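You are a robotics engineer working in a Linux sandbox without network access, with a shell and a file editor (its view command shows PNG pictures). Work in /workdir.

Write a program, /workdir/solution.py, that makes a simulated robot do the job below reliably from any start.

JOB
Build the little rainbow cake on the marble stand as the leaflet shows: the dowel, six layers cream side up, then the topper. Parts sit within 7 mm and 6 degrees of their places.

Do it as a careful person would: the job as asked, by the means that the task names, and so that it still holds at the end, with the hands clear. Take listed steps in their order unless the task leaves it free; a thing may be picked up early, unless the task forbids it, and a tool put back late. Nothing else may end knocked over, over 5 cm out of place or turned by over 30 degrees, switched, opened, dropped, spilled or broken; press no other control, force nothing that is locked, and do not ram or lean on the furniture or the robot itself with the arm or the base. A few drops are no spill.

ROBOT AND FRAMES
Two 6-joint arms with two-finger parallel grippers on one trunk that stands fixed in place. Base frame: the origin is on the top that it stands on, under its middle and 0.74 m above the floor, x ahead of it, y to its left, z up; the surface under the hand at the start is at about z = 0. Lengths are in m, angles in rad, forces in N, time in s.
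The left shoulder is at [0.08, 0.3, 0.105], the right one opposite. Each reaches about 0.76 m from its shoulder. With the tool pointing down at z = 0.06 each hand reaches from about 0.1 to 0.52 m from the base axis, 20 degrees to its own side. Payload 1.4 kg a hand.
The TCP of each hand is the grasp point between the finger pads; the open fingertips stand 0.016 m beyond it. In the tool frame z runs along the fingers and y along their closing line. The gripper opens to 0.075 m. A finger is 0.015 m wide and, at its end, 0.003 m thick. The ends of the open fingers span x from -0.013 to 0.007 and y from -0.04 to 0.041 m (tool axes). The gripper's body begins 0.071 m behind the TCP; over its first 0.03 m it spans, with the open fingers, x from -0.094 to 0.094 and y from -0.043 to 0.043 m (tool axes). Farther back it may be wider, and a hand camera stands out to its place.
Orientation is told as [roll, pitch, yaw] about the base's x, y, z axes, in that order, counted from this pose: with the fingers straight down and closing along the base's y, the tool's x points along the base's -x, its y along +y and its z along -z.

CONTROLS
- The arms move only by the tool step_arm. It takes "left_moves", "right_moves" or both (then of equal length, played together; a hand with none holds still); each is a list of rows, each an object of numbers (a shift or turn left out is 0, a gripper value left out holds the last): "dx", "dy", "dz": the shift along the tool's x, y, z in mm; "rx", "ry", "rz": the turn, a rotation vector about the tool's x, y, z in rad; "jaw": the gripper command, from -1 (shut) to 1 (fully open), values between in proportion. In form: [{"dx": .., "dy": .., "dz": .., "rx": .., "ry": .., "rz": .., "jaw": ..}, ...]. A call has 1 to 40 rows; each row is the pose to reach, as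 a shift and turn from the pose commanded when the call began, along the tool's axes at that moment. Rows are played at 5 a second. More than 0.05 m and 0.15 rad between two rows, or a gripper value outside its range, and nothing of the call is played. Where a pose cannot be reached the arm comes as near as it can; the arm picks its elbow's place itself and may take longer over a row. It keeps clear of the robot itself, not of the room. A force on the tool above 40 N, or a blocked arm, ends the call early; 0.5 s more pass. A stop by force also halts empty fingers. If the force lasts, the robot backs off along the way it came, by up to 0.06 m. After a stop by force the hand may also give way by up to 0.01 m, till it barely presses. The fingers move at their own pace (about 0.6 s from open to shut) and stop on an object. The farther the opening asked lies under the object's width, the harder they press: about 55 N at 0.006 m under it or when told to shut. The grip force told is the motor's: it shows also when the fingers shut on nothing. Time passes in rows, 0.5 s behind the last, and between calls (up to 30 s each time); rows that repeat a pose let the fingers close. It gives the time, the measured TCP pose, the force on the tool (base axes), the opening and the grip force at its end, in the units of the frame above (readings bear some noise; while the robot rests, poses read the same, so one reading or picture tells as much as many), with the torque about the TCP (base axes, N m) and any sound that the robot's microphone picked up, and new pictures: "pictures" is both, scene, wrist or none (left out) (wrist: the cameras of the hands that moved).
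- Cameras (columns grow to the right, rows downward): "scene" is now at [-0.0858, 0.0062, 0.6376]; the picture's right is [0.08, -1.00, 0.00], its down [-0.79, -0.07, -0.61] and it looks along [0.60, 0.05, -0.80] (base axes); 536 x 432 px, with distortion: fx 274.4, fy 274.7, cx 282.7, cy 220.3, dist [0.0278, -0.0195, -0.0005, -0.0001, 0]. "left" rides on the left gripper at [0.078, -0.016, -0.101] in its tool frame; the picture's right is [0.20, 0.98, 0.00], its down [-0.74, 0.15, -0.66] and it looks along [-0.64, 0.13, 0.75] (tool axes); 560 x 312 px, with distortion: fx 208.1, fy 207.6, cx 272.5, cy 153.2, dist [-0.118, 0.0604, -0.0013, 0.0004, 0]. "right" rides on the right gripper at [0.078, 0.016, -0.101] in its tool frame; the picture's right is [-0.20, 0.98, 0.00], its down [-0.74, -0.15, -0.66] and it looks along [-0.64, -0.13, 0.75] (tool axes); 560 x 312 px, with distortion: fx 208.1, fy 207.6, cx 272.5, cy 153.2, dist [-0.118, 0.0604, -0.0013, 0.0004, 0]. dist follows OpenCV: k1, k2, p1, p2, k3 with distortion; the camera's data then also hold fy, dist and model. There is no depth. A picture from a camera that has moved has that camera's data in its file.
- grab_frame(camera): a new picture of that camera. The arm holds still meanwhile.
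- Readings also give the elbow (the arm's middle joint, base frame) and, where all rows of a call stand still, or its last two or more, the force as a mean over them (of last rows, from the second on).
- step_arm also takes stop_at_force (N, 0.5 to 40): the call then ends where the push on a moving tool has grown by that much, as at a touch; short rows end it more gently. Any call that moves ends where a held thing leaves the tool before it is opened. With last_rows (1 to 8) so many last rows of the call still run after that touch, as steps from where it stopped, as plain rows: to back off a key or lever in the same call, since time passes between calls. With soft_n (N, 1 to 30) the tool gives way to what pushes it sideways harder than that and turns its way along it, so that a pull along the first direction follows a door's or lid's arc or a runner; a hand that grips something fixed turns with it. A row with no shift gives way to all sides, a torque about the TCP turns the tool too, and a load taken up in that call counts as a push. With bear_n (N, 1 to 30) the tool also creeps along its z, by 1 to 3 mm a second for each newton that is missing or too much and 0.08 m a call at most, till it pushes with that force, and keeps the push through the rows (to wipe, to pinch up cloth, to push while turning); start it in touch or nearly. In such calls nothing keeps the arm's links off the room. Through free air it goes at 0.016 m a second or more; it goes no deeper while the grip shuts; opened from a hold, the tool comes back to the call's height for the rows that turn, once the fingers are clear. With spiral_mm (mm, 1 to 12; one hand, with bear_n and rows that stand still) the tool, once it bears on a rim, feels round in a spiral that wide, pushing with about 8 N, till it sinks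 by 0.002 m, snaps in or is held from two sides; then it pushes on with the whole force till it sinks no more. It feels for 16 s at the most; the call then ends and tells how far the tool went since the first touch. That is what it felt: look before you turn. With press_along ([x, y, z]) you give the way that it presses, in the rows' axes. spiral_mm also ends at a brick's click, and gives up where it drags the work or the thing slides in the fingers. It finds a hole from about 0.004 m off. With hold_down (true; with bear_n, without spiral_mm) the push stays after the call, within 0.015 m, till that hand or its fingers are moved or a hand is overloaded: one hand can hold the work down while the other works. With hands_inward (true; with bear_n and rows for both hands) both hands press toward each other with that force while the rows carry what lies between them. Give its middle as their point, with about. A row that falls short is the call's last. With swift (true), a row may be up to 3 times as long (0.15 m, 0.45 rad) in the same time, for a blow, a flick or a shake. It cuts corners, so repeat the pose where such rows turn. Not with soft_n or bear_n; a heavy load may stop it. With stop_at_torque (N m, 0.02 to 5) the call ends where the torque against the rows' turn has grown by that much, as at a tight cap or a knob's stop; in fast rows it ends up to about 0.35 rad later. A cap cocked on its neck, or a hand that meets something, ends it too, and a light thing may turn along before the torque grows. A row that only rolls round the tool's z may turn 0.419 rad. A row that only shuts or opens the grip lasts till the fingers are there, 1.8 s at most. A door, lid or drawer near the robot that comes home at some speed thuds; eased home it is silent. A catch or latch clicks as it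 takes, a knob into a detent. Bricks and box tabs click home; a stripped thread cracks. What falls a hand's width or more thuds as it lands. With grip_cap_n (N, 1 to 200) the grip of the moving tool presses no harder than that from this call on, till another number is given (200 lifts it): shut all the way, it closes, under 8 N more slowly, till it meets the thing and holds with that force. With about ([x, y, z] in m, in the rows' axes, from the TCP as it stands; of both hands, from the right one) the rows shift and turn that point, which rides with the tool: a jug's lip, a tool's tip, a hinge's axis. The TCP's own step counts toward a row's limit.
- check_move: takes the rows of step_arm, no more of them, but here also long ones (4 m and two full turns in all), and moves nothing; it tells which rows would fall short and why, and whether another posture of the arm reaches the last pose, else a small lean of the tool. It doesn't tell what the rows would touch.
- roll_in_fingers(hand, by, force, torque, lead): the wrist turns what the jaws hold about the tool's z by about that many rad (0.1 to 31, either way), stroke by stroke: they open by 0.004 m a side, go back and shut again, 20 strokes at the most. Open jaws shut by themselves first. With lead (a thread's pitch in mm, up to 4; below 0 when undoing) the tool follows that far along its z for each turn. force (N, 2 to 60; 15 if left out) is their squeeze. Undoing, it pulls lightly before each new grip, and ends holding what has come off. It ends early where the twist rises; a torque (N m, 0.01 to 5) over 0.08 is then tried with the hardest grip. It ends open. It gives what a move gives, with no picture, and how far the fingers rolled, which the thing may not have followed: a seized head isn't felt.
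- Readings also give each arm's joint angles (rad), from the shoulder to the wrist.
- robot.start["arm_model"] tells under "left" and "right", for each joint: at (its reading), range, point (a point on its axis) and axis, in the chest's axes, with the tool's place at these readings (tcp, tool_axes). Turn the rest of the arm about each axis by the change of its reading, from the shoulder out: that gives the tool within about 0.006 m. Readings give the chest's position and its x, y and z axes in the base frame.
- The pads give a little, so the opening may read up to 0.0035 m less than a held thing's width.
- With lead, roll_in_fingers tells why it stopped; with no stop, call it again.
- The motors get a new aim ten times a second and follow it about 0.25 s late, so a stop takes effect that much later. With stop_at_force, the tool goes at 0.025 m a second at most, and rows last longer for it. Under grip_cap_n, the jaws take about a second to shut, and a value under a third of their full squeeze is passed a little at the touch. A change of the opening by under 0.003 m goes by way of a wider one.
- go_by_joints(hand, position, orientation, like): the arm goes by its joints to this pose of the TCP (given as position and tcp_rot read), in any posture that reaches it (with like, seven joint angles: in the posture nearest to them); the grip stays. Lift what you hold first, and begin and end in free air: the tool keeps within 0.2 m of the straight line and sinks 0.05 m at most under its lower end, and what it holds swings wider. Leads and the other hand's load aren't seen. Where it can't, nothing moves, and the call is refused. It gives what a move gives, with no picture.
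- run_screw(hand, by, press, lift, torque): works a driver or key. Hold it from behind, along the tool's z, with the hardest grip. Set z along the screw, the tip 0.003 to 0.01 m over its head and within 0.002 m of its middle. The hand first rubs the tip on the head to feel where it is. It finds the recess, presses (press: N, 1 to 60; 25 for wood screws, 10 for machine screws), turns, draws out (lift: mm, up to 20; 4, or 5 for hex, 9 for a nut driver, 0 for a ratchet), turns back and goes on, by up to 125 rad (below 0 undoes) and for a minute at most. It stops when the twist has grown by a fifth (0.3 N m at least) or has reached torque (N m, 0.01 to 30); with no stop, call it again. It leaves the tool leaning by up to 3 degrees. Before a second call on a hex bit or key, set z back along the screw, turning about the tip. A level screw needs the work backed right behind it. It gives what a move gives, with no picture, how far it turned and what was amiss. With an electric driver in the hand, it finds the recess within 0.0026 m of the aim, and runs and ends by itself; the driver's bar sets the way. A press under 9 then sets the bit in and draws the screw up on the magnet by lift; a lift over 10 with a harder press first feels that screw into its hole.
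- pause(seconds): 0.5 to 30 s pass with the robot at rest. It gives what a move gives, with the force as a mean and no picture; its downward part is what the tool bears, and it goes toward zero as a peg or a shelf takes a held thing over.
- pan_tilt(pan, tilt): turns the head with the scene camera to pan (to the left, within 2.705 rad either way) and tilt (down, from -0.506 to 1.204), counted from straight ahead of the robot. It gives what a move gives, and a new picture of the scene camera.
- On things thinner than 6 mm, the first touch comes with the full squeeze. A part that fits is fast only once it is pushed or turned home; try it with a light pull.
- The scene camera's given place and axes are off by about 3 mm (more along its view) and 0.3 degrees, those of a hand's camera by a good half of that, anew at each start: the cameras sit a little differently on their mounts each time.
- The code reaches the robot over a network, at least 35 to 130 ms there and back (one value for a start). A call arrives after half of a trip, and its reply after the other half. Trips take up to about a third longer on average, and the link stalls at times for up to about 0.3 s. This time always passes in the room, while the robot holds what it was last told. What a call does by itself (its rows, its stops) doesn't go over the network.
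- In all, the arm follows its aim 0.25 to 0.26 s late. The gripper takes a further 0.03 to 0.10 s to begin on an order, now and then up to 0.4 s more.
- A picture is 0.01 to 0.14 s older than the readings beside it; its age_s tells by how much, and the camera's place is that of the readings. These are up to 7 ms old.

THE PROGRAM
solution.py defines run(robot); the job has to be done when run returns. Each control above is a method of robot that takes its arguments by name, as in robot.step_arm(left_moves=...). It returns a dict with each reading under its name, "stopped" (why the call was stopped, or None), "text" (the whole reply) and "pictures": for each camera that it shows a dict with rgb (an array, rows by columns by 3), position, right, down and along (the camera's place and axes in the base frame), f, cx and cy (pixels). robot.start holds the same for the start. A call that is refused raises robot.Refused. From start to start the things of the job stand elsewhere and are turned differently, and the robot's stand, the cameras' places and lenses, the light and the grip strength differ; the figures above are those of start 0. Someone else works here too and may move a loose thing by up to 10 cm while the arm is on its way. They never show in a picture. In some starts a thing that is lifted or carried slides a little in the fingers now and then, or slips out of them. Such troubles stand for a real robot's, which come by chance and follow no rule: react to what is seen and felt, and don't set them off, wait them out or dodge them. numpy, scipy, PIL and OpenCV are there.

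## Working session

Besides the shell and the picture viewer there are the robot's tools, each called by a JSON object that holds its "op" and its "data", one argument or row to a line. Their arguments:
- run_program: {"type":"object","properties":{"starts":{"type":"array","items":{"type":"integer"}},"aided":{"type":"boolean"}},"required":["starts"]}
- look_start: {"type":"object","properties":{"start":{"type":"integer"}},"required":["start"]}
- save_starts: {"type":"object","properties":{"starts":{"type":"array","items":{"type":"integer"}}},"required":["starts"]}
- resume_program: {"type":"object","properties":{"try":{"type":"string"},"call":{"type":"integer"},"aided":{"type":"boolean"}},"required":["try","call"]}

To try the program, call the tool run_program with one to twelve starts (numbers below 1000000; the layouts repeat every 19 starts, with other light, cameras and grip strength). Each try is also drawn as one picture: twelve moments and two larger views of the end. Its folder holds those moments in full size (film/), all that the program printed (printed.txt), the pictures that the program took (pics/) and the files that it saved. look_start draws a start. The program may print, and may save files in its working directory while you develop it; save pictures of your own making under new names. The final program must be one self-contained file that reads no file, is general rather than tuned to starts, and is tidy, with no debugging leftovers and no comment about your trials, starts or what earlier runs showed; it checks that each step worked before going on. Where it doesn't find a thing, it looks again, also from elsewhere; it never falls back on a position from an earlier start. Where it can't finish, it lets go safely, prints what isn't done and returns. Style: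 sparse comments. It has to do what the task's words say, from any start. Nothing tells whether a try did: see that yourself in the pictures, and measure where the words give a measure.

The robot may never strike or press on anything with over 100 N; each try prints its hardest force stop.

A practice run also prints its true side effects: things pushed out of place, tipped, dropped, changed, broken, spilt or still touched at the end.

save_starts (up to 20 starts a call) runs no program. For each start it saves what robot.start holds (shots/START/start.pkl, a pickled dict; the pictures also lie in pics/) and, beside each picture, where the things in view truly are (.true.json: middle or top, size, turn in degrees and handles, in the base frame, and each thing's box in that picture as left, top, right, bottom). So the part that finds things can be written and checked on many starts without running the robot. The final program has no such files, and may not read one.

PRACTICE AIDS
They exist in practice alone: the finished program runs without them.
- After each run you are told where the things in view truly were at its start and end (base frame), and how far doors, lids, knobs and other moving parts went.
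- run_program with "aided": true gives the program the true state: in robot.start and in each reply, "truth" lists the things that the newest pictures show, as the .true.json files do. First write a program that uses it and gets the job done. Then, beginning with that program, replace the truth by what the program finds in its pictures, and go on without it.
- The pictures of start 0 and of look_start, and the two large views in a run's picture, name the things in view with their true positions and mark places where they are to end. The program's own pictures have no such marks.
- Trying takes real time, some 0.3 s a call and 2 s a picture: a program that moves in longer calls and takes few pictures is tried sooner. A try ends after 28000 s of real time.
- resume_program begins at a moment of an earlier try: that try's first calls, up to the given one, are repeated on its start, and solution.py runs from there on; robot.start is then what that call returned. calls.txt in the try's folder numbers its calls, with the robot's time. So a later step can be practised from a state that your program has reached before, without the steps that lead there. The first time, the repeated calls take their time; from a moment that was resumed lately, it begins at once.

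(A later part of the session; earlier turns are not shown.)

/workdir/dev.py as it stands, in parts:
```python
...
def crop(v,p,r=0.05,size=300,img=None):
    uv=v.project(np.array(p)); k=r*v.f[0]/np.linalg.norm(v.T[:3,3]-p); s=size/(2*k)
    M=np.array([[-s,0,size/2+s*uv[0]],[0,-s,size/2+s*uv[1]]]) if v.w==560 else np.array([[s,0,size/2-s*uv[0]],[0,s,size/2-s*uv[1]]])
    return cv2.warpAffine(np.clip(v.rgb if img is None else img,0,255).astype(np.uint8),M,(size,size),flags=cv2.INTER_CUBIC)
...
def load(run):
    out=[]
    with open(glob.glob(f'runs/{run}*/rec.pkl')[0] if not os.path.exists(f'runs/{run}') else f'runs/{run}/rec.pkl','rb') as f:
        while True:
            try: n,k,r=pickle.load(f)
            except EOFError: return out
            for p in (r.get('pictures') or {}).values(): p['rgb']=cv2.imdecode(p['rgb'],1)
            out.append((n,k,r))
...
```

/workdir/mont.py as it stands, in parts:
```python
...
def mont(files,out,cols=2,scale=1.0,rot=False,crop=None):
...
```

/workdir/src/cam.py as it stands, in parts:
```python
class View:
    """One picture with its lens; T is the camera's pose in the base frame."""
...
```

```bash
cd /workdir; cat runs/012_start8/log.txt | sed 's/np.float64//g' | grep -v "  held\| held " | cut -c1-250 | sed -n 1,140p
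```

```text
[12 15s] choose dowel right costs [(1.17), (0.01)] lean 0.58 q [ 0.252   0.1614  1.8425  0.5247  1.58   -0.0841]
[12 15s] way right 7 lack -0.1
[14 22s] spot [444.0, -205.9, 14.0] [-2.2, 13.8, 999.9] 1.13 was [457.5, -202.5, 14.0] ('TRUE', [451, -205, 74], 0, -89.0)
[14 22s] choose dowel right costs [(0.01)] lean 0.58 q [ 0.2514  0.1103  1.9019  0.5169  1.5797 -0.0846]
[16 29s] at grasp [442.7, -205.1, 14.0] [-0.3, 2.0, 1000.0] 1.51 off [1.1, 1.6, -1.1] lag [-1.4, -2.5, -6.9, 3.5, -2.1, -0.5]
[17 30s] opening 9.0
[18 33s] viewpoint left 735 [(-0.2), (0.24), (0.25), (0.5), (0.3)] room 41.3
[18 33s] way left 6 lack -29.0
[19 35s] way right 7 lack -4.0
[22 40s] offset [3.9, 5.1, 18.3] miss [2.2, 3.9] axis [6.3, 5.8, 1000.0] upright [0.1, 0.1, 1000.0] target [391.0, -53.7, 42.0] lag [0.6, -4.2, -7.9, 0.6, -0.2, -0.8] ('TRUE', [399, -48, 119], 1, -67.0) [0.395, -0.053, 0.025]
[25 45s] offset [2.7, 1.4, 10.3] miss [1.6, 0.6] axis [-3.6, -1.9, 1000.0] upright [0.1, 0.1, 1000.0] target [390.2, -53.1, 42.1] lag [-1.0, -0.7, -3.8, 2.2, -0.1, -0.8] ('TRUE', [397, -52, 111], 1, -67.0) [0.395, -0.053, 0.025]
[28 50s] offset [1.2, 2.0, 9.7] miss [0.2, 1.2] axis [-2.4, -1.7, 1000.0] upright [0.2, 0.1, 1000.0] target [390.3, -53.1, 42.1] lag [-1.9, -3.4, 1.1, -2.2, -0.7, -2.0] ('TRUE', [396, -52, 110], 1, -67.0) [0.395, -0.053, 0.025]
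[29 52s] sunk [1.3, 1.7, 21.1] of 18.7 lag [-2.2, 18.0, -1.7, 3.6, -3.3, -2.6]
[31 55s] seated [-0.4, -0.5, 2.5] down 23.5 23.5 lag [-1.2, 7.1, -0.5, -2.2, -4.4, 0.1]
[34 58s] placed ('TRUE', [395, -52, 78], 0, -67.0) ('TRUE', [395, -52, 78], 0, -67.0) [0.395, -0.053, 0.025]
[34 58s] CHECKPOINT
[34 58s] choose purple left costs [(0.56), (1.1)] lean 0.58 q [ 0.5084  0.0349  2.2725  0.2369  1.5494 -0.036 ]
[34 58s] way left 4 lack -9.2
[36 60s] spot [360.5, 130.9, 9.8] [5.0, -0.8, 1000.0] 0.88 was [364.6, 134.0, 8.1] ('TRUE', [364, 126, 17], 0, 31.0)
[36 60s] choose purple left costs [(0.57)] lean 0.58 q [ 0.5242  0.0205  2.2799  0.2406  1.5585 -0.0256]
[38 68s] at grasp [361.6, 130.4, 10.6] [-20.0, 19.7, 999.6] 0.85 off [-0.4, -0.5, -1.7] lag [0.2, -3.5, -1.7, 2.6, 1.4, 0.1]
[39 70s] opening 55.2
[40 72s] viewpoint right 183 [(0.2), (0.28), (0.38), (-0.5), (0.1)] room 49.6
[40 72s] way right 5 lack -1.5
[41 74s] way left 13 lack -2.4
[44 81s] bore 0.18 -6.2
[44 81s] offset [0.3, 0.3, 11.5] miss [1.1, -0.5] axis [20.8, -10.9, 999.7] upright [-13.5, 5.9, 999.9] target [394.5, -47.4, 141.0] lag [-0.0, -3.3, -18.2, 6.5, -1.2, 0.3] ('TRUE', [395, -52, 150], 2, 15.0) ('TRUE', [395, -53, 78], 0, -67.0)
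[47 87s] offset [-1.3, 1.7, 6.1] miss [-1.0, 1.3] axis [9.3, -10.6, 999.9] upright [-12.2, 7.4, 999.9] target [394.8, -47.7, 140.1] lag [-0.5, -6.0, -9.1, 1.3, 0.1, 1.1] ('TRUE', [394, -51, 143], 1, 15.0) ('TRUE', [395, -52, 78], 1, -67.0)
[50 92s] offset [0.4, 0.7, 8.1] miss [1.0, 0.1] axis [-8.7, 2.4, 1000.0] upright [-12.2, 7.4, 999.9] target [395.5, -47.4, 141.5] lag [1.5, -4.7, -0.8, -1.5, 1.8, 1.9] ('TRUE', [395, -52, 147], 1, 15.0) ('TRUE', [395, -53, 78], 0, -67.0)
[51 96s] sunk [-0.2, 1.9, 17.2] of 17.1 lag [-0.6, 21.3, -0.7, -1.2, -0.2, -0.2]
[53 101s] seated [0.1, -2.6, 6.9] down 92.9 95.5 lag [-1.9, 12.1, 0.4, 5.0, 0.2, -4.2]
[56 104s] placed ('TRUE', [396, -53, 50], 0, 15.0) ('TRUE', [396, -53, 78], 1, -69.0) [0.395, -0.053, 0.025]
[56 104s] CHECKPOINT
[56 104s] choose blue right costs [(inf), (0.21)] lean 0.47 q [0.1429 0.8524 1.0077 0.7931 1.6509 0.0502]
[56 104s] way right 9 lack -11.9
[58 107s] spot [615.7, -236.9, -4.0] [3.8, 8.1, 1000.0] 0.87 was [606.0, -231.3, 6.0] ('TRUE', [613, -240, 8], 0, -142.0)
[58 107s] choose blue right costs [(0.22)] lean 0.58 q [ 0.0503  0.8926  0.9944  0.7884  1.2177 -0.7282]
[61 118s] at grasp [612.9, -233.3, -0.6] [-30.6, -19.9, 999.3] 0.81 off [0.2, 2.5, 4.0] lag [-0.6, 1.1, 2.9, -7.5, -2.7, -1.5]
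[63 123s] at grasp [612.8, -234.3, -0.3] [-28.8, -19.0, 999.4] 0.79 off [2.2, 1.1, 0.2] lag [-0.1, -1.8, 3.1, -1.2, 0.8, -1.3]
[64 126s] opening 54.6
[65 128s] viewpoint left 284 [(-0.2), (0.28), (0.38), (0.5), (0.1)] room 48.6
[65 128s] way left 7 lack -1.2
[66 130s] way right 14 lack -4.0
[69 138s] bore 0.73 4.0
[69 138s] offset [-3.1, -1.1, 11.6] miss [-2.0, -0.2] axis [4.5, -15.9, 999.9] upright [4.2, -6.8, 1000.0] target [395.3, -46.1, 141.8] lag [-1.1, -1.2, -6.7, 1.7, 0.3, 0.6] ('TRUE', [393, -55, 157], 0, -150.0) ('TRUE', [396, -53, 78], 1, -69.0)
[72 143s] offset [-0.7, 1.0, 7.1] miss [-0.1, 1.5] axis [-1.7, -5.3, 1000.0] upright [6.3, -10.2, 999.9] target [395.5, -46.9, 142.4] lag [-0.6, -4.3, -0.6, -0.9, 1.8, -0.6] ('TRUE', [396, -53, 153], 1, -150.0) ('TRUE', [396, -53, 78], 1, -69.0)
[75 149s] offset [0.7, -1.7, 7.4] miss [1.3, -1.2] axis [4.3, 17.5, 999.8] upright [3.2, -5.1, 1000.0] target [396.0, -46.4, 142.0] lag [0.2, -3.1, -4.1, 1.0, -0.9, 0.3] ('TRUE', [397, -55, 153], 1, -150.0) ('TRUE', [396, -53, 78], 1, -69.0)
[78 154s] offset [-0.7, -1.0, 6.2] miss [-0.1, -0.6] axis [3.9, -5.2, 1000.0] upright [3.2, -5.1, 1000.0] target [394.9, -46.4, 141.8] lag [-0.7, -6.9, -2.9, -4.5, 0.0, -0.8] ('TRUE', [395, -55, 152], 1, -150.0) ('TRUE', [396, -53, 78], 1, -69.0)
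[79 158s] sunk [-0.7, -0.6, 17.3] of 15.2 lag [-0.8, 17.5, -2.8, -6.4, 0.4, 0.1]
[81 162s] seated [-1.0, -0.9, 0.4] down 79.5 79.5 lag [0.7, 1.5, 1.4, -6.2, 1.6, 0.1]
[84 166s] placed ('TRUE', [396, -53, 66], 0, -150.0) ('TRUE', [395, -53, 78], 1, -65.0) [0.395, -0.053, 0.025]
[84 166s] CHECKPOINT
[84 166s] choose green left costs [(0.02), (inf)] lean 0.58 q [0.1176 0.0851 2.2114 0.2483 1.619  0.0727]
[84 166s] way left 6 lack -10.8
[86 168s] spot [416.8, 269.7, 8.1] [5.1, -14.6, 999.9] 0.87 was [420.9, 270.4, 8.1] ('TRUE', [418, 262, 17], 0, -83.0)
[86 168s] choose green left costs [(0.03)] lean 0.58 q [0.1219 0.0693 2.2295 0.2442 1.622  0.0773]
[88 175s] at grasp [413.1, 268.3, 10.6] [-41.8, 3.2, 999.1] 0.76 off [2.3, -0.6, -3.2] lag [-0.6, 0.8, -9.2, 7.2, -1.0, 2.0]
[90 181s] at grasp [413.5, 268.4, 10.0] [-27.8, -0.4, 999.6] 0.84 off [0.8, -0.3, 1.7] lag [-0.3, 0.5, -4.9, 0.2, -1.9, 2.1]
[91 183s] opening 54.5
[92 186s] viewpoint right 360 [(0.2), (0.28), (0.38), (-0.5), (0.1)] room 48.4
[92 186s] way right 7 lack -7.2
[93 188s] way left 17 lack -4.0
[96 196s] bore 0.47 -1.0
[96 196s] offset [-0.2, 1.2, 11.0] miss [0.7, 0.4] axis [19.5, -21.2, 999.6] upright [7.3, -0.8, 1000.0] target [394.7, -47.6, 143.4] lag [0.7, -10.0, -3.6, -2.2, 0.4, -1.1] ('TRUE', [396, -52, 155], 1, -128.0) ('TRUE', [395, -53, 78], 0, -65.0)
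[97 200s] sunk [-1.2, 1.3, 18.8] of 20.0 lag [0.7, 20.6, -0.7, -4.5, 0.4, -2.0]
[99 204s] seated [-1.1, 0.4, 5.3] down 63.5 63.5 lag [-0.0, 13.1, -4.3, 0.3, 3.2, 3.7]
[102 207s] placed ('TRUE', [395, -51, 82], 0, -128.0) ('TRUE', [395, -52, 78], 1, -68.0) [0.395, -0.053, 0.025]
[102 207s] CHECKPOINT
[102 207s] choose yellow right costs [(inf), (0.45)] lean 0.58 q [-0.2511  0.2789  1.922   0.595   1.1064 -1.0347]
[102 207s] way right 7 lack -10.9
[104 210s] spot [441.2, -347.8, 4.7] [-6.6, -8.0, 999.9] 0.86 was [442.1, -346.7, 8.0] ('TRUE', [443, -354, 16], 0, 54.0)
[104 210s] choose yellow right costs [(0.45)] lean 0.58 q [-0.2539  0.2872  1.9246  0.594   1.1072 -1.038 ]
[106 216s] at grasp [442.2, -348.0, 9.2] [-29.9, -17.7, 999.4] 0.72 off [-0.4, 0.9, -2.6] lag [-1.3, -3.7, -2.9, 1.3, -1.5, -0.7]
[107 219s] opening 54.4
[108 221s] viewpoint left 496 [(0.0), (0.24), (0.25), (0.5), (0.2)] room 39.7
[108 221s] way left 5 lack -3.4
[109 223s] way right 16 lack -3.9
[112 231s] bore 0.35 -1.5
[112 231s] offset [1.3, -1.5, 19.0] miss [3.2, 0.0] axis [-1.8, 2.2, 1000.0] upright [1.8, 15.2, 999.9] target [394.9, -44.8, 138.0] lag [0.2, -5.8, -1.3, 0.3, 0.8, 0.8] ('TRUE', [397, -52, 164], 0, 47.0) ('TRUE', [395, -52, 78], 1, -68.0)
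[115 236s] offset [-1.2, -0.9, 5.0] miss [-0.9, -0.6] axis [14.5, -10.9, 999.8] upright [-1.1, 18.1, 999.8] target [393.9, -44.7, 138.8] lag [-0.1, -7.5, -5.5, -1.2, -0.5, 0.5] ('TRUE', [395, -52, 150], 0, 47.0) ('TRUE', [395, -52, 78], 1, -68.0)
[118 242s] offset [-0.0, -0.6, 10.0] miss [0.8, 0.1] axis [-4.6, 0.4, 1000.0] upright [-4.0, 21.0, 999.8] target [395.3, -45.0, 138.6] lag [1.6, -2.0, -2.8, -0.1, 1.5, 0.8] ('TRUE', [396, -52, 155], 1, 47.0) ('TRUE', [395, -52, 78], 1, -68.0)
[119 246s] sunk [-0.7, -0.8, 21.0] of 19.0 lag [0.7, 17.0, -3.9, -1.8, -0.4, 0.6]
[121 249s] seated [-1.1, 1.3, 5.1] down 47.5 47.5 lag [-0.6, 13.8, -6.2, 4.9, 7.0, 1.9]
[124 252s] placed ('TRUE', [396, -53, 98], 0, 48.0) ('TRUE', [395, -52, 78], 0, -68.0) [0.395, -0.053, 0.025]
[124 252s] CHECKPOINT
[124 252s] choose orange right costs [(0.76), (0.73)] lean 0.68 q [ 1.2673  0.4958  1.6971  0.2513  1.5588 -0.1178]
[124 252s] way left 12 lack -29.0
[125 256s] way right 13 lack -1.9
[127 259s] spot [211.9, 184.1, 12.9] [-1.8, -31.7, 999.5] 0.85 was [212.5, 180.2, 8.1] ('TRUE', [212, 172, 17], 0, 153.0)
[127 259s] choose orange right costs [(0.73)] lean 0.68 q [ 1.2731  0.4878  1.7009  0.2348  1.5658 -0.1119]
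[129 267s] at grasp [210.4, 181.6, 9.9] [-1.5, -26.4, 999.7] 0.79 off [0.2, -1.7, -0.1] lag [0.7, -5.4, -1.3, 1.1, 1.5, -0.9]
[130 270s] opening 53.8
[131 271s] viewpoint left 585 [(-0.4), (0.24), (0.38), (0.5), (0.2)] room 35.2
[131 271s] way left 13 lack -11.5
[132 275s] way right 16 lack 2.2
[135 283s] bore 0.58 0.0
[135 283s] offset [-0.3, -1.5, 21.4] miss [2.0, 0.2] axis [3.8, -6.8, 1000.0] upright [-1.3, 8.6, 1000.0] target [393.6, -45.7, 137.3] lag [0.2, -2.2, -9.0, 3.4, 0.2, -0.4] ('TRUE', [394, -54, 166], 0, 114.0) ('TRUE', [395, -52, 78], 0, -68.0)
[138 288s] offset [-1.1, -1.3, 7.8] miss [-0.5, -0.8] axis [15.7, 12.9, 999.8] upright [0.2, 4.8, 1000.0] target [394.2, -45.9, 137.0] lag [0.9, -2.4, -8.6, 0.6, -0.1, -0.7] ('TRUE', [394, -54, 152], 0, 114.0) ('TRUE', [395, -52, 78], 0, -68.0)
[139 292s] sunk [-0.4, -1.3, 20.2] of 16.8 lag [-0.6, 15.0, -9.6, -0.3, -0.2, 0.2]
[141 294s] seated [0.0, -0.0, 4.3] down 31.5 31.5 lag [-0.6, 10.6, -1.9, 2.4, -1.7, 1.9]
[144 297s] placed ('TRUE', [396, -52, 114], 0, 114.0) ('TRUE', [395, -52, 78], 0, -68.0) [0.395, -0.053, 0.025]
[144 297s] CHECKPOINT
[144 297s] choose red left costs [(0.14), (0.17)] lean 0.58 q [ 1.1983  0.0301  2.2786  0.2246  1.5047 -0.1057]
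[144 297s] way left 10 lack -1.8
[146 301s] spot [177.7, -33.2, 11.9] [11.8, 10.9, 999.9] 0.9 was [181.7, -25.1, 6.2] ('TRUE', [182, -33, 16], 0, 171.0)
[146 301s] choose red left costs [(0.16)] lean 0.58 q [ 1.221   0.04    2.2441  0.245   1.5156 -0.0943]
[148 307s] at grasp [179.5, -31.1, 11.3] [13.0, 25.0, 999.6] 0.85 off [0.3, 1.5, -0.2] lag [2.1, -1.3, -5.1, 0.5, 3.5, 0.5]
[149 309s] opening 54.6
[150 311s] viewpoint right 603 [(0.2), (0.24), (0.25), (-0.5), (0.3)] room 46.9
[150 311s] way right 4 lack -7.8
[151 312s] way left 13 lack -2.9
[154 320s] bore 0.28 3.5
[154 320s] offset [6.3, -4.6, 5.2] miss [6.7, -5.0] axis [33.7, -9.9, 999.4] upright [23.1, -19.0, 999.6] target [386.4, -41.3, 147.9] lag [0.7, -10.6, -7.8, -1.8, 0.3, 0.7] ('TRUE', [394, -51, 158], 1, -160.0) ('TRUE', [395, -52, 78], 0, -68.0)
[157 325s] offset [-2.1, 1.2, 7.9] miss [-1.5, 0.6] axis [-5.8, 2.7, 1000.0] upright [21.9, -20.6, 999.5] target [387.3, -41.2, 149.1] lag [1.5, 5.2, -16.3, 5.1, 2.8, 1.8] ('TRUE', [385, -46, 161], 1, -160.0) ('TRUE', [395, -52, 78], 0, -68.0)
[160 331s] offset [-1.1, 0.9, 7.6] miss [-0.5, 0.3] axis [-3.5, -2.6, 1000.0] upright [24.4, -17.5, 999.5] target [386.1, -42.2, 148.7] lag [-3.4, -1.9, -9.2, -0.4, -2.5, 0.7] ('TRUE', [387, -46, 160], 1, -160.0) ('TRUE', [395, -52, 78], 0, -68.0)
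[161 334s] sunk [-1.4, 1.0, 13.6] of 16.6 lag [-2.9, 27.1, -8.7, 0.2, -3.2, 0.2]
[163 336s] seated [4.0, -2.6, 11.6] down 15.5 15.5 lag [1.4, 11.4, 10.5, 12.1, -0.2, 0.7]
[166 340s] placed ('TRUE', [311, 10, 16], 180, -92.0) ('TRUE', [396, -53, 78], 1, -68.0) [0.395, -0.053, 0.025]
[166 340s] CHECKPOINT
[166 340s] real 814 cpu 43
```

View /workdir/runs/012_start8/film.png

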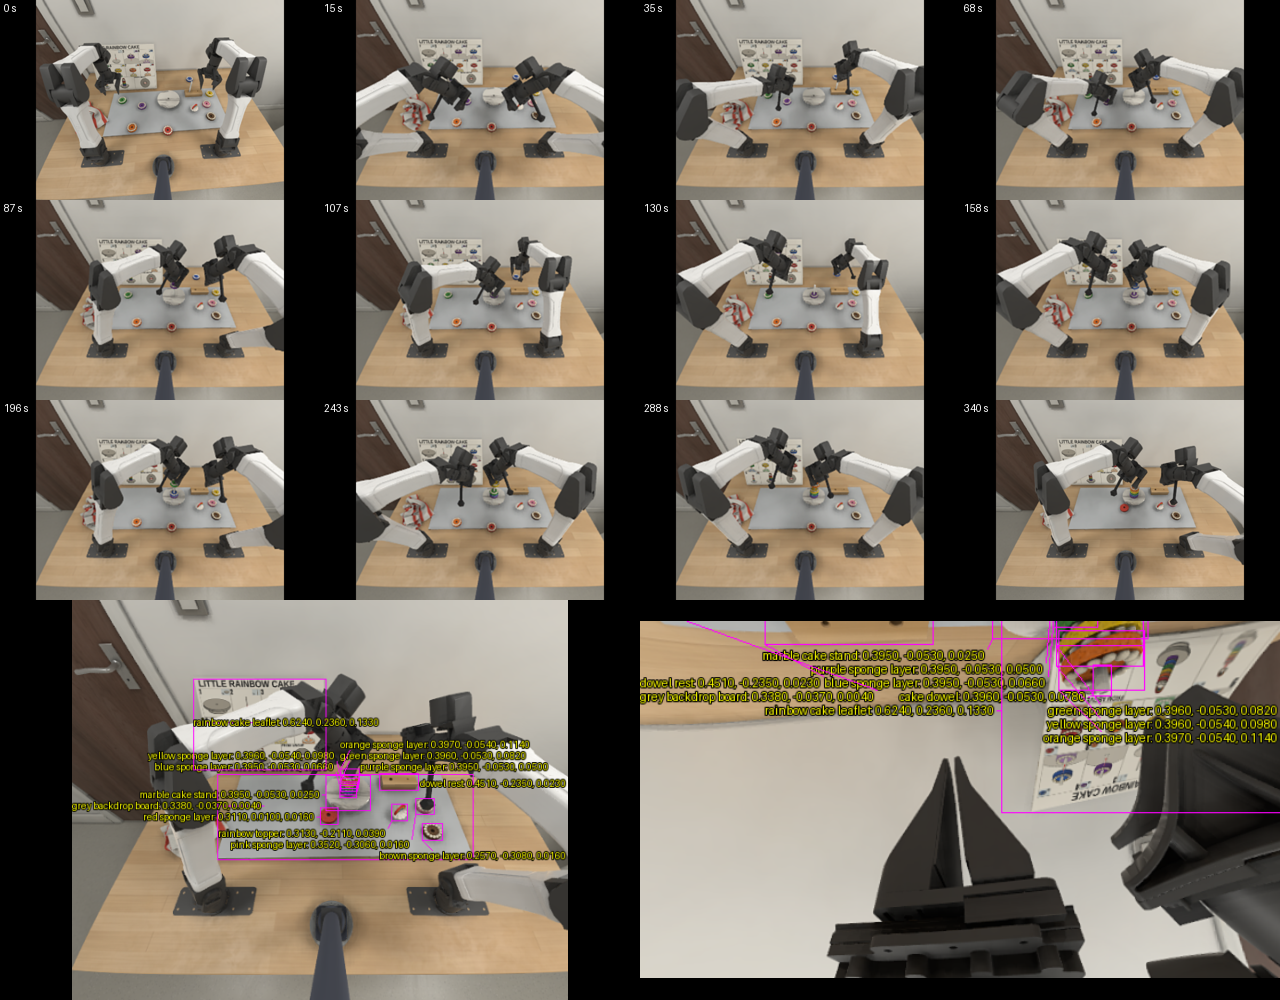

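```bash
cd /workdir && cat > t18.py <<'E'
from dev import *
R=load('012_start8')
ims=[]
for n in [43,44,49,50,68,69,111,112,134,135,153,154]:
    c,p=list(R[n][2]['pictures'].items())[0]
    ims.append(np.ascontiguousarray(p['rgb'][::-1,::-1]))
mont(ims,'a',3,1.0)
E
python3 t18.py; cat mont.py; grep " held " runs/012_start8/log.txt | cut -c1-170 | sed -n 7,50p
```

```text
import sys
from PIL import Image
def mont(files,out,cols=2,scale=1.0,rot=False,crop=None):
    ims=[Image.open(f).convert('RGB') if isinstance(f,str) else Image.fromarray(f) for f in files]
    if crop: ims=[i.crop(crop) for i in ims]
    if rot: ims=[i.rotate(180) for i in ims]
    ims=[i.resize((int(i.width*scale),int(i.height*scale)),Image.BICUBIC) for i in ims]
    w=max(i.width for i in ims);h=max(i.height for i in ims)
    W=Image.new('RGB',(w*min(cols,len(ims)),h*((len(ims)+cols-1)//cols)))
    for k,i in enumerate(ims): W.paste(i,((k%cols)*w,(k//cols)*h))
    W.save(out)
[43 81s]    left held [394.8, -47.1, 152.5] [-29.9, 30.0, 999.1] 0.8 target [395.0, -47.9, 137.5] [-2.6, -3.1, 1000.0] 0.24
[44 81s]    right held [397.8, -45.7, 141.0] [6.5, -26.7, 999.6] 0.86 target [394.9, -49.1, 131.3] [-10.5, 9.3, 999.9] 0.39
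[46 87s]    left held [393.5, -46.0, 146.2] [-45.0, 33.5, 998.4] 0.79 target [394.5, -47.4, 141.0] [-12.2, 7.4, 999.9] 0.25
[47 87s]    right held [396.9, -43.6, 135.2] [-32.5, -57.4, 997.8] 0.84 target [394.9, -49.1, 131.3] [-10.5, 9.3, 999.9] 1
[49 92s]    left held [396.0, -46.7, 149.6] [-58.1, 42.6, 997.4] 0.79 target [395.3, -47.2, 140.1] [-12.2, 7.4, 999.9] 0.26
[50 92s]    right held [398.2, -45.2, 137.5] [-12.5, -1.9, 999.9] 0.85 target [394.9, -49.1, 131.3] [-10.5, 9.3, 999.9] 1
[68 138s]    right held [392.2, -47.2, 153.4] [-43.2, -43.6, 998.1] 0.73 target [393.5, -47.1, 134.3] [4.0, -6.9, 1000.0] 0.74
[69 138s]    left held [395.7, -54.4, 147.1] [6.0, -18.4, 999.8] 0.88 target [395.0, -47.1, 138.3] [0.0, -0.0, 1000.0] 0.53
[71 143s]    right held [394.8, -45.9, 149.5] [-48.8, -32.6, 998.3] 0.71 target [395.7, -46.8, 141.8] [6.2, -10.3, 999.9] 0.69
[72 143s]    left held [398.5, -52.9, 142.3] [2.9, -12.8, 999.9] 0.91 target [395.0, -47.1, 138.3] [0.0, -0.0, 1000.0] 1
[74 149s]    right held [396.6, -48.1, 149.4] [-56.6, -18.0, 998.2] 0.72 target [395.4, -46.7, 142.4] [3.3, -5.0, 1000.0] 0.72
[75 149s]    left held [398.9, -54.1, 143.4] [4.5, 17.2, 999.8] 0.9 target [395.0, -47.1, 138.3] [0.0, -0.0, 1000.0] 1
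[77 154s]    right held [394.3, -47.4, 147.9] [-47.7, -35.1, 998.2] 0.71 target [395.7, -45.9, 142.0] [3.2, -5.1, 1000.0] 0.74
[78 154s]    left held [396.6, -51.7, 142.8] [3.1, -3.9, 1000.0] 0.92 target [395.0, -47.1, 138.3] [0.0, -0.0, 1000.0] 1
[95 196s]    left held [394.5, -46.3, 154.4] [-29.3, 18.3, 999.4] 0.82 target [394.2, -47.2, 138.1] [2.5, 3.1, 1000.0] 0.5
[96 196s]    right held [397.4, -43.5, 146.7] [17.0, -23.9, 999.6] 0.9 target [395.1, -47.5, 137.1] [4.5, -4.0, 1000.0] 0.62
[111 231s]    right held [396.2, -46.3, 157.1] [-65.6, -34.9, 997.2] 0.76 target [393.5, -45.7, 137.3] [-6.0, 10.4, 999.9] 0.84
[112 231s]    left held [399.3, -50.8, 153.8] [-0.6, 1.0, 1000.0] 0.91 target [395.1, -46.4, 135.8] [8.5, 8.4, 999.9] 0.6
[114 236s]    right held [392.6, -45.5, 143.8] [-39.0, -41.8, 998.4] 0.73 target [394.6, -44.2, 138.0] [-0.2, 18.6, 999.8] 0.65
[115 236s]    left held [397.2, -50.7, 139.5] [7.7, -4.0, 1000.0] 0.88 target [395.1, -46.4, 135.8] [8.5, 8.4, 999.9] 1
[117 242s]    right held [395.2, -45.6, 148.6] [-63.0, -33.4, 997.5] 0.75 target [394.4, -45.5, 138.8] [-3.2, 21.5, 999.8] 0.73
[118 242s]    left held [398.1, -50.1, 144.7] [-6.0, 1.8, 1000.0] 0.89 target [395.1, -46.4, 135.8] [8.5, 8.4, 999.9] 1
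[134 283s]    right held [393.3, -47.3, 158.7] [-48.5, -37.5, 998.1] 0.77 target [392.8, -46.2, 137.8] [-4.1, 6.9, 1000.0] 0.79
[135 283s]    left held [391.8, -51.5, 158.4] [-0.7, 4.4, 1000.0] 0.92 target [391.3, -48.0, 137.8] [1.9, 0.8, 1000.0] 0.64
[137 288s]    right held [393.1, -47.2, 144.7] [-51.8, -26.5, 998.3] 0.76 target [393.8, -46.1, 137.3] [0.8, 5.2, 1000.0] 0.72
[138 288s]    left held [391.4, -52.2, 144.3] [9.3, 28.8, 999.5] 0.89 target [391.3, -48.0, 137.8] [1.9, 0.8, 1000.0] 1
[153 320s]    left held [392.7, -45.9, 153.1] [-8.0, 23.7, 999.7] 0.81 target [393.5, -47.2, 138.1] [0.0, -0.0, 1000.0] 0.71
[154 320s]    right held [390.0, -47.3, 147.6] [26.0, -18.7, 999.5] 0.82 target [385.7, -40.3, 141.6] [22.3, -20.0, 999.6] 0.59
[156 325s]    left held [385.2, -39.9, 157.0] [-46.4, 35.7, 998.3] 0.82 target [386.8, -40.7, 147.9] [21.9, -20.6, 999.5] 0.52
[157 325s]    right held [382.9, -39.7, 149.7] [0.7, 10.8, 999.9] 0.86 target [385.7, -40.3, 141.6] [22.3, -20.0, 999.6] 1
[159 331s]    left held [385.0, -41.3, 156.4] [-42.9, 29.6, 998.6] 0.82 target [386.4, -42.4, 149.1] [24.4, -17.4, 999.6] 0.28
[160 331s]    right held [384.3, -39.6, 149.3] [6.9, 10.3, 999.9] 0.85 target [385.7, -40.3, 141.6] [22.3, -20.0, 999.6] 1Traceback (most recent call last):
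    format = EXTENSION[ext]
             ~~~~~~~~~^^^^^
KeyError: ''

The above exception was the direct cause of the following exception:

Traceback (most recent call last):
  File "/workdir/t18.py", line 7, in <module>
    mont(ims,'a',3,1.0)
    ~~~~^^^^^^^^^^^^^^^
  File "/workdir/mont.py", line 11, in mont
    W.save(out)
    ~~~~~~^^^^^
ValueError: unknown file extension: 
```

```bash
cd /workdir && sed -i "s/mont(ims,'a',3,1.0)/mont(ims,'v\/a.png',3,1.0)/" t18.py && python3 t18.py
```

```text
(no output)
```

View /workdir/v/a.png

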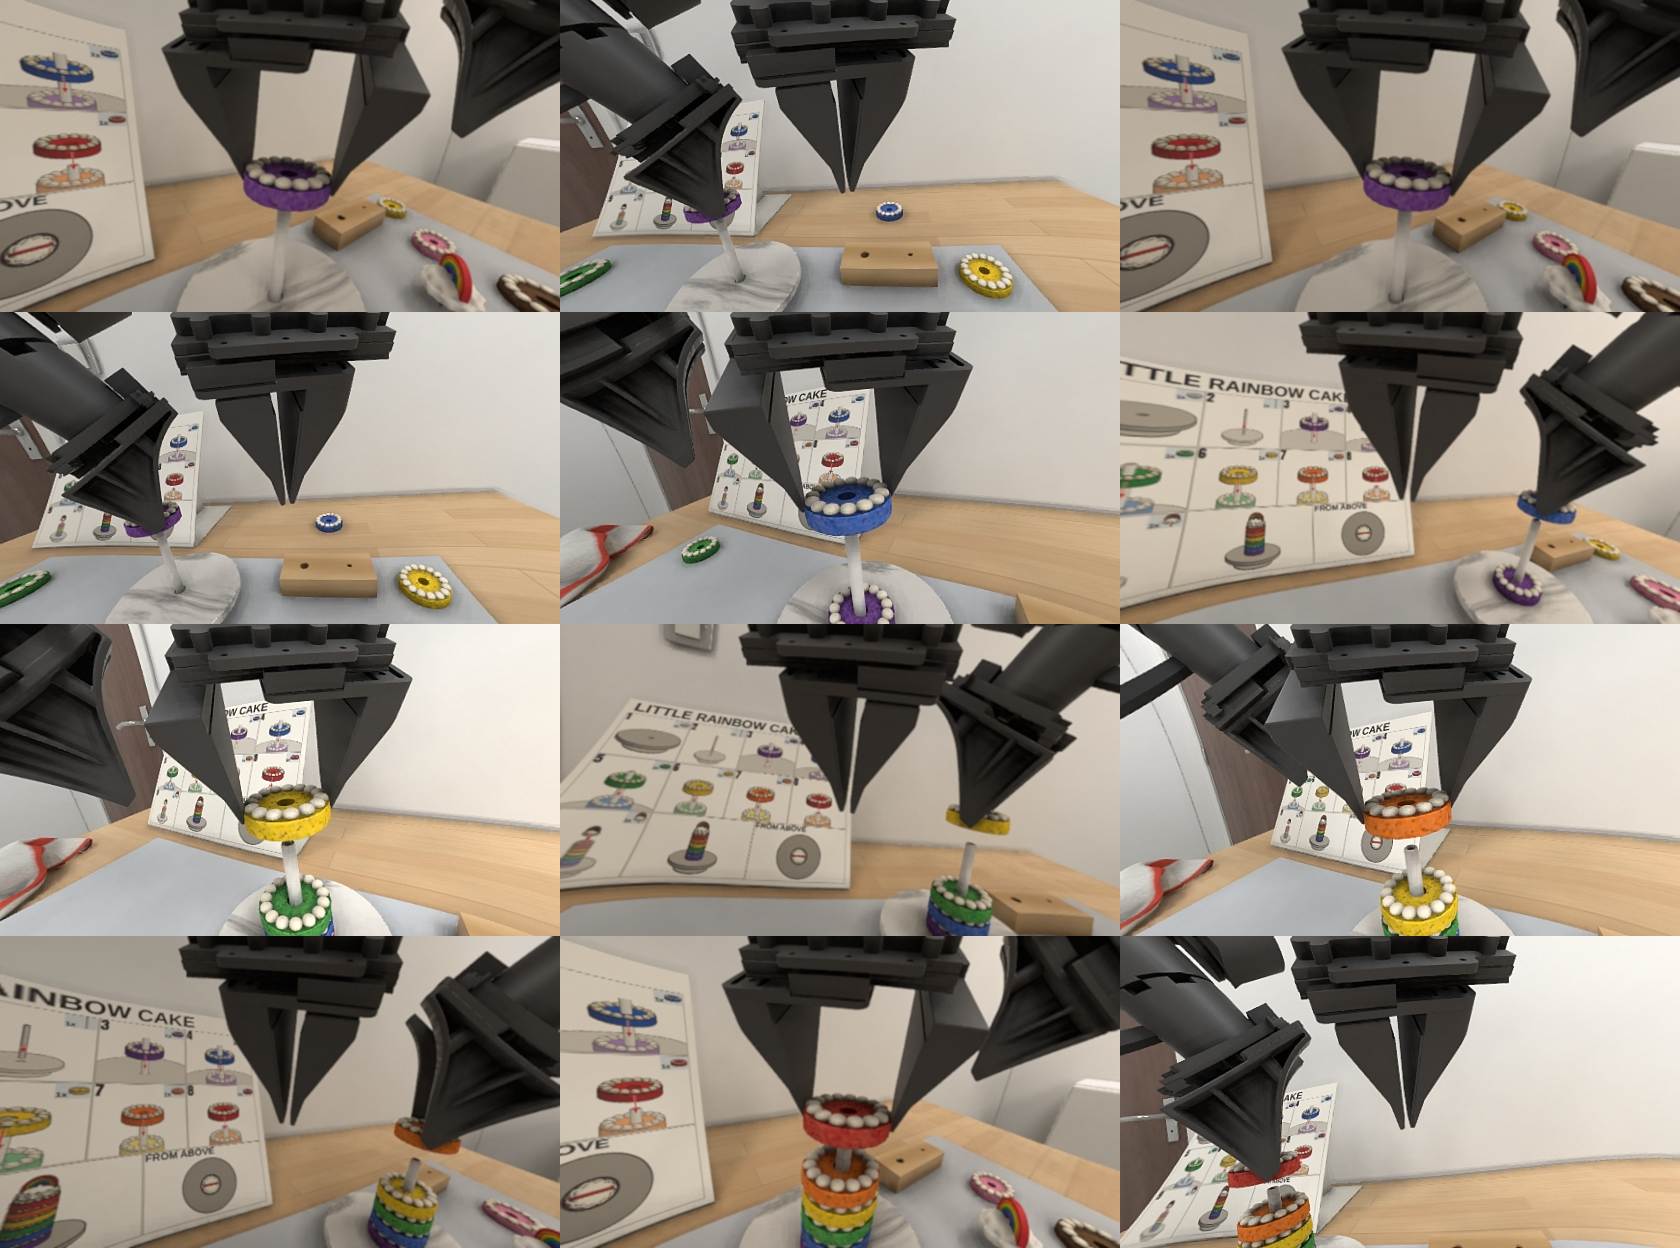

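```bash
cd /workdir && nproc && cat > t19.py <<'E'
from dev import *
R=load('012_start8')
ims=[]
for n,c,uv in [(22,'left',None),(34,'left',None),(144,'left',None),(134,'right',None),(153,'left',None),(166,'right',None)]:
    p=R[n][2]['pictures'][c]; v=View(p)
    t=[t for t in R[n][2]['truth'] if t['name']=='cake dowel'][0]
    print(n,t)
    ims.append(crop(v,np.array([.395,-.053,.05 if n<40 else .12]),0.1 if n<40 else .05,480))
mont(ims,'v/a.png',3,1.0)
E
python3 t19.py | cut -c1-300
```

```text
2
22 {'name': 'cake dowel', 'centre': [0.399, -0.048, 0.119], 'size': [0.01, 0.01, 0.119], 'yaw': -67.0, 'tilt': 1, 'foot_top_z': [0.059, 0.178]}
34 {'name': 'cake dowel', 'centre': [0.395, -0.052, 0.078], 'size': [0.01, 0.01, 0.119], 'yaw': -67.0, 'tilt': 0, 'foot_top_z': [0.018, 0.137]}
144 {'name': 'cake dowel', 'centre': [0.395, -0.052, 0.078], 'size': [0.01, 0.01, 0.119], 'yaw': -68.0, 'tilt': 0, 'foot_top_z': [0.018, 0.137]}
134 {'name': 'cake dowel', 'centre': [0.395, -0.052, 0.078], 'size': [0.01, 0.01, 0.119], 'yaw': -68.0, 'tilt': 0, 'foot_top_z': [0.018, 0.137]}
153 {'name': 'cake dowel', 'centre': [0.395, -0.052, 0.078], 'size': [0.01, 0.01, 0.119], 'yaw': -68.0, 'tilt': 0, 'foot_top_z': [0.018, 0.137]}
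166 {'name': 'cake dowel', 'centre': [0.396, -0.053, 0.078], 'size': [0.01, 0.01, 0.119], 'yaw': -68.0, 'tilt': 1, 'foot_top_z': [0.018, 0.138]}
```

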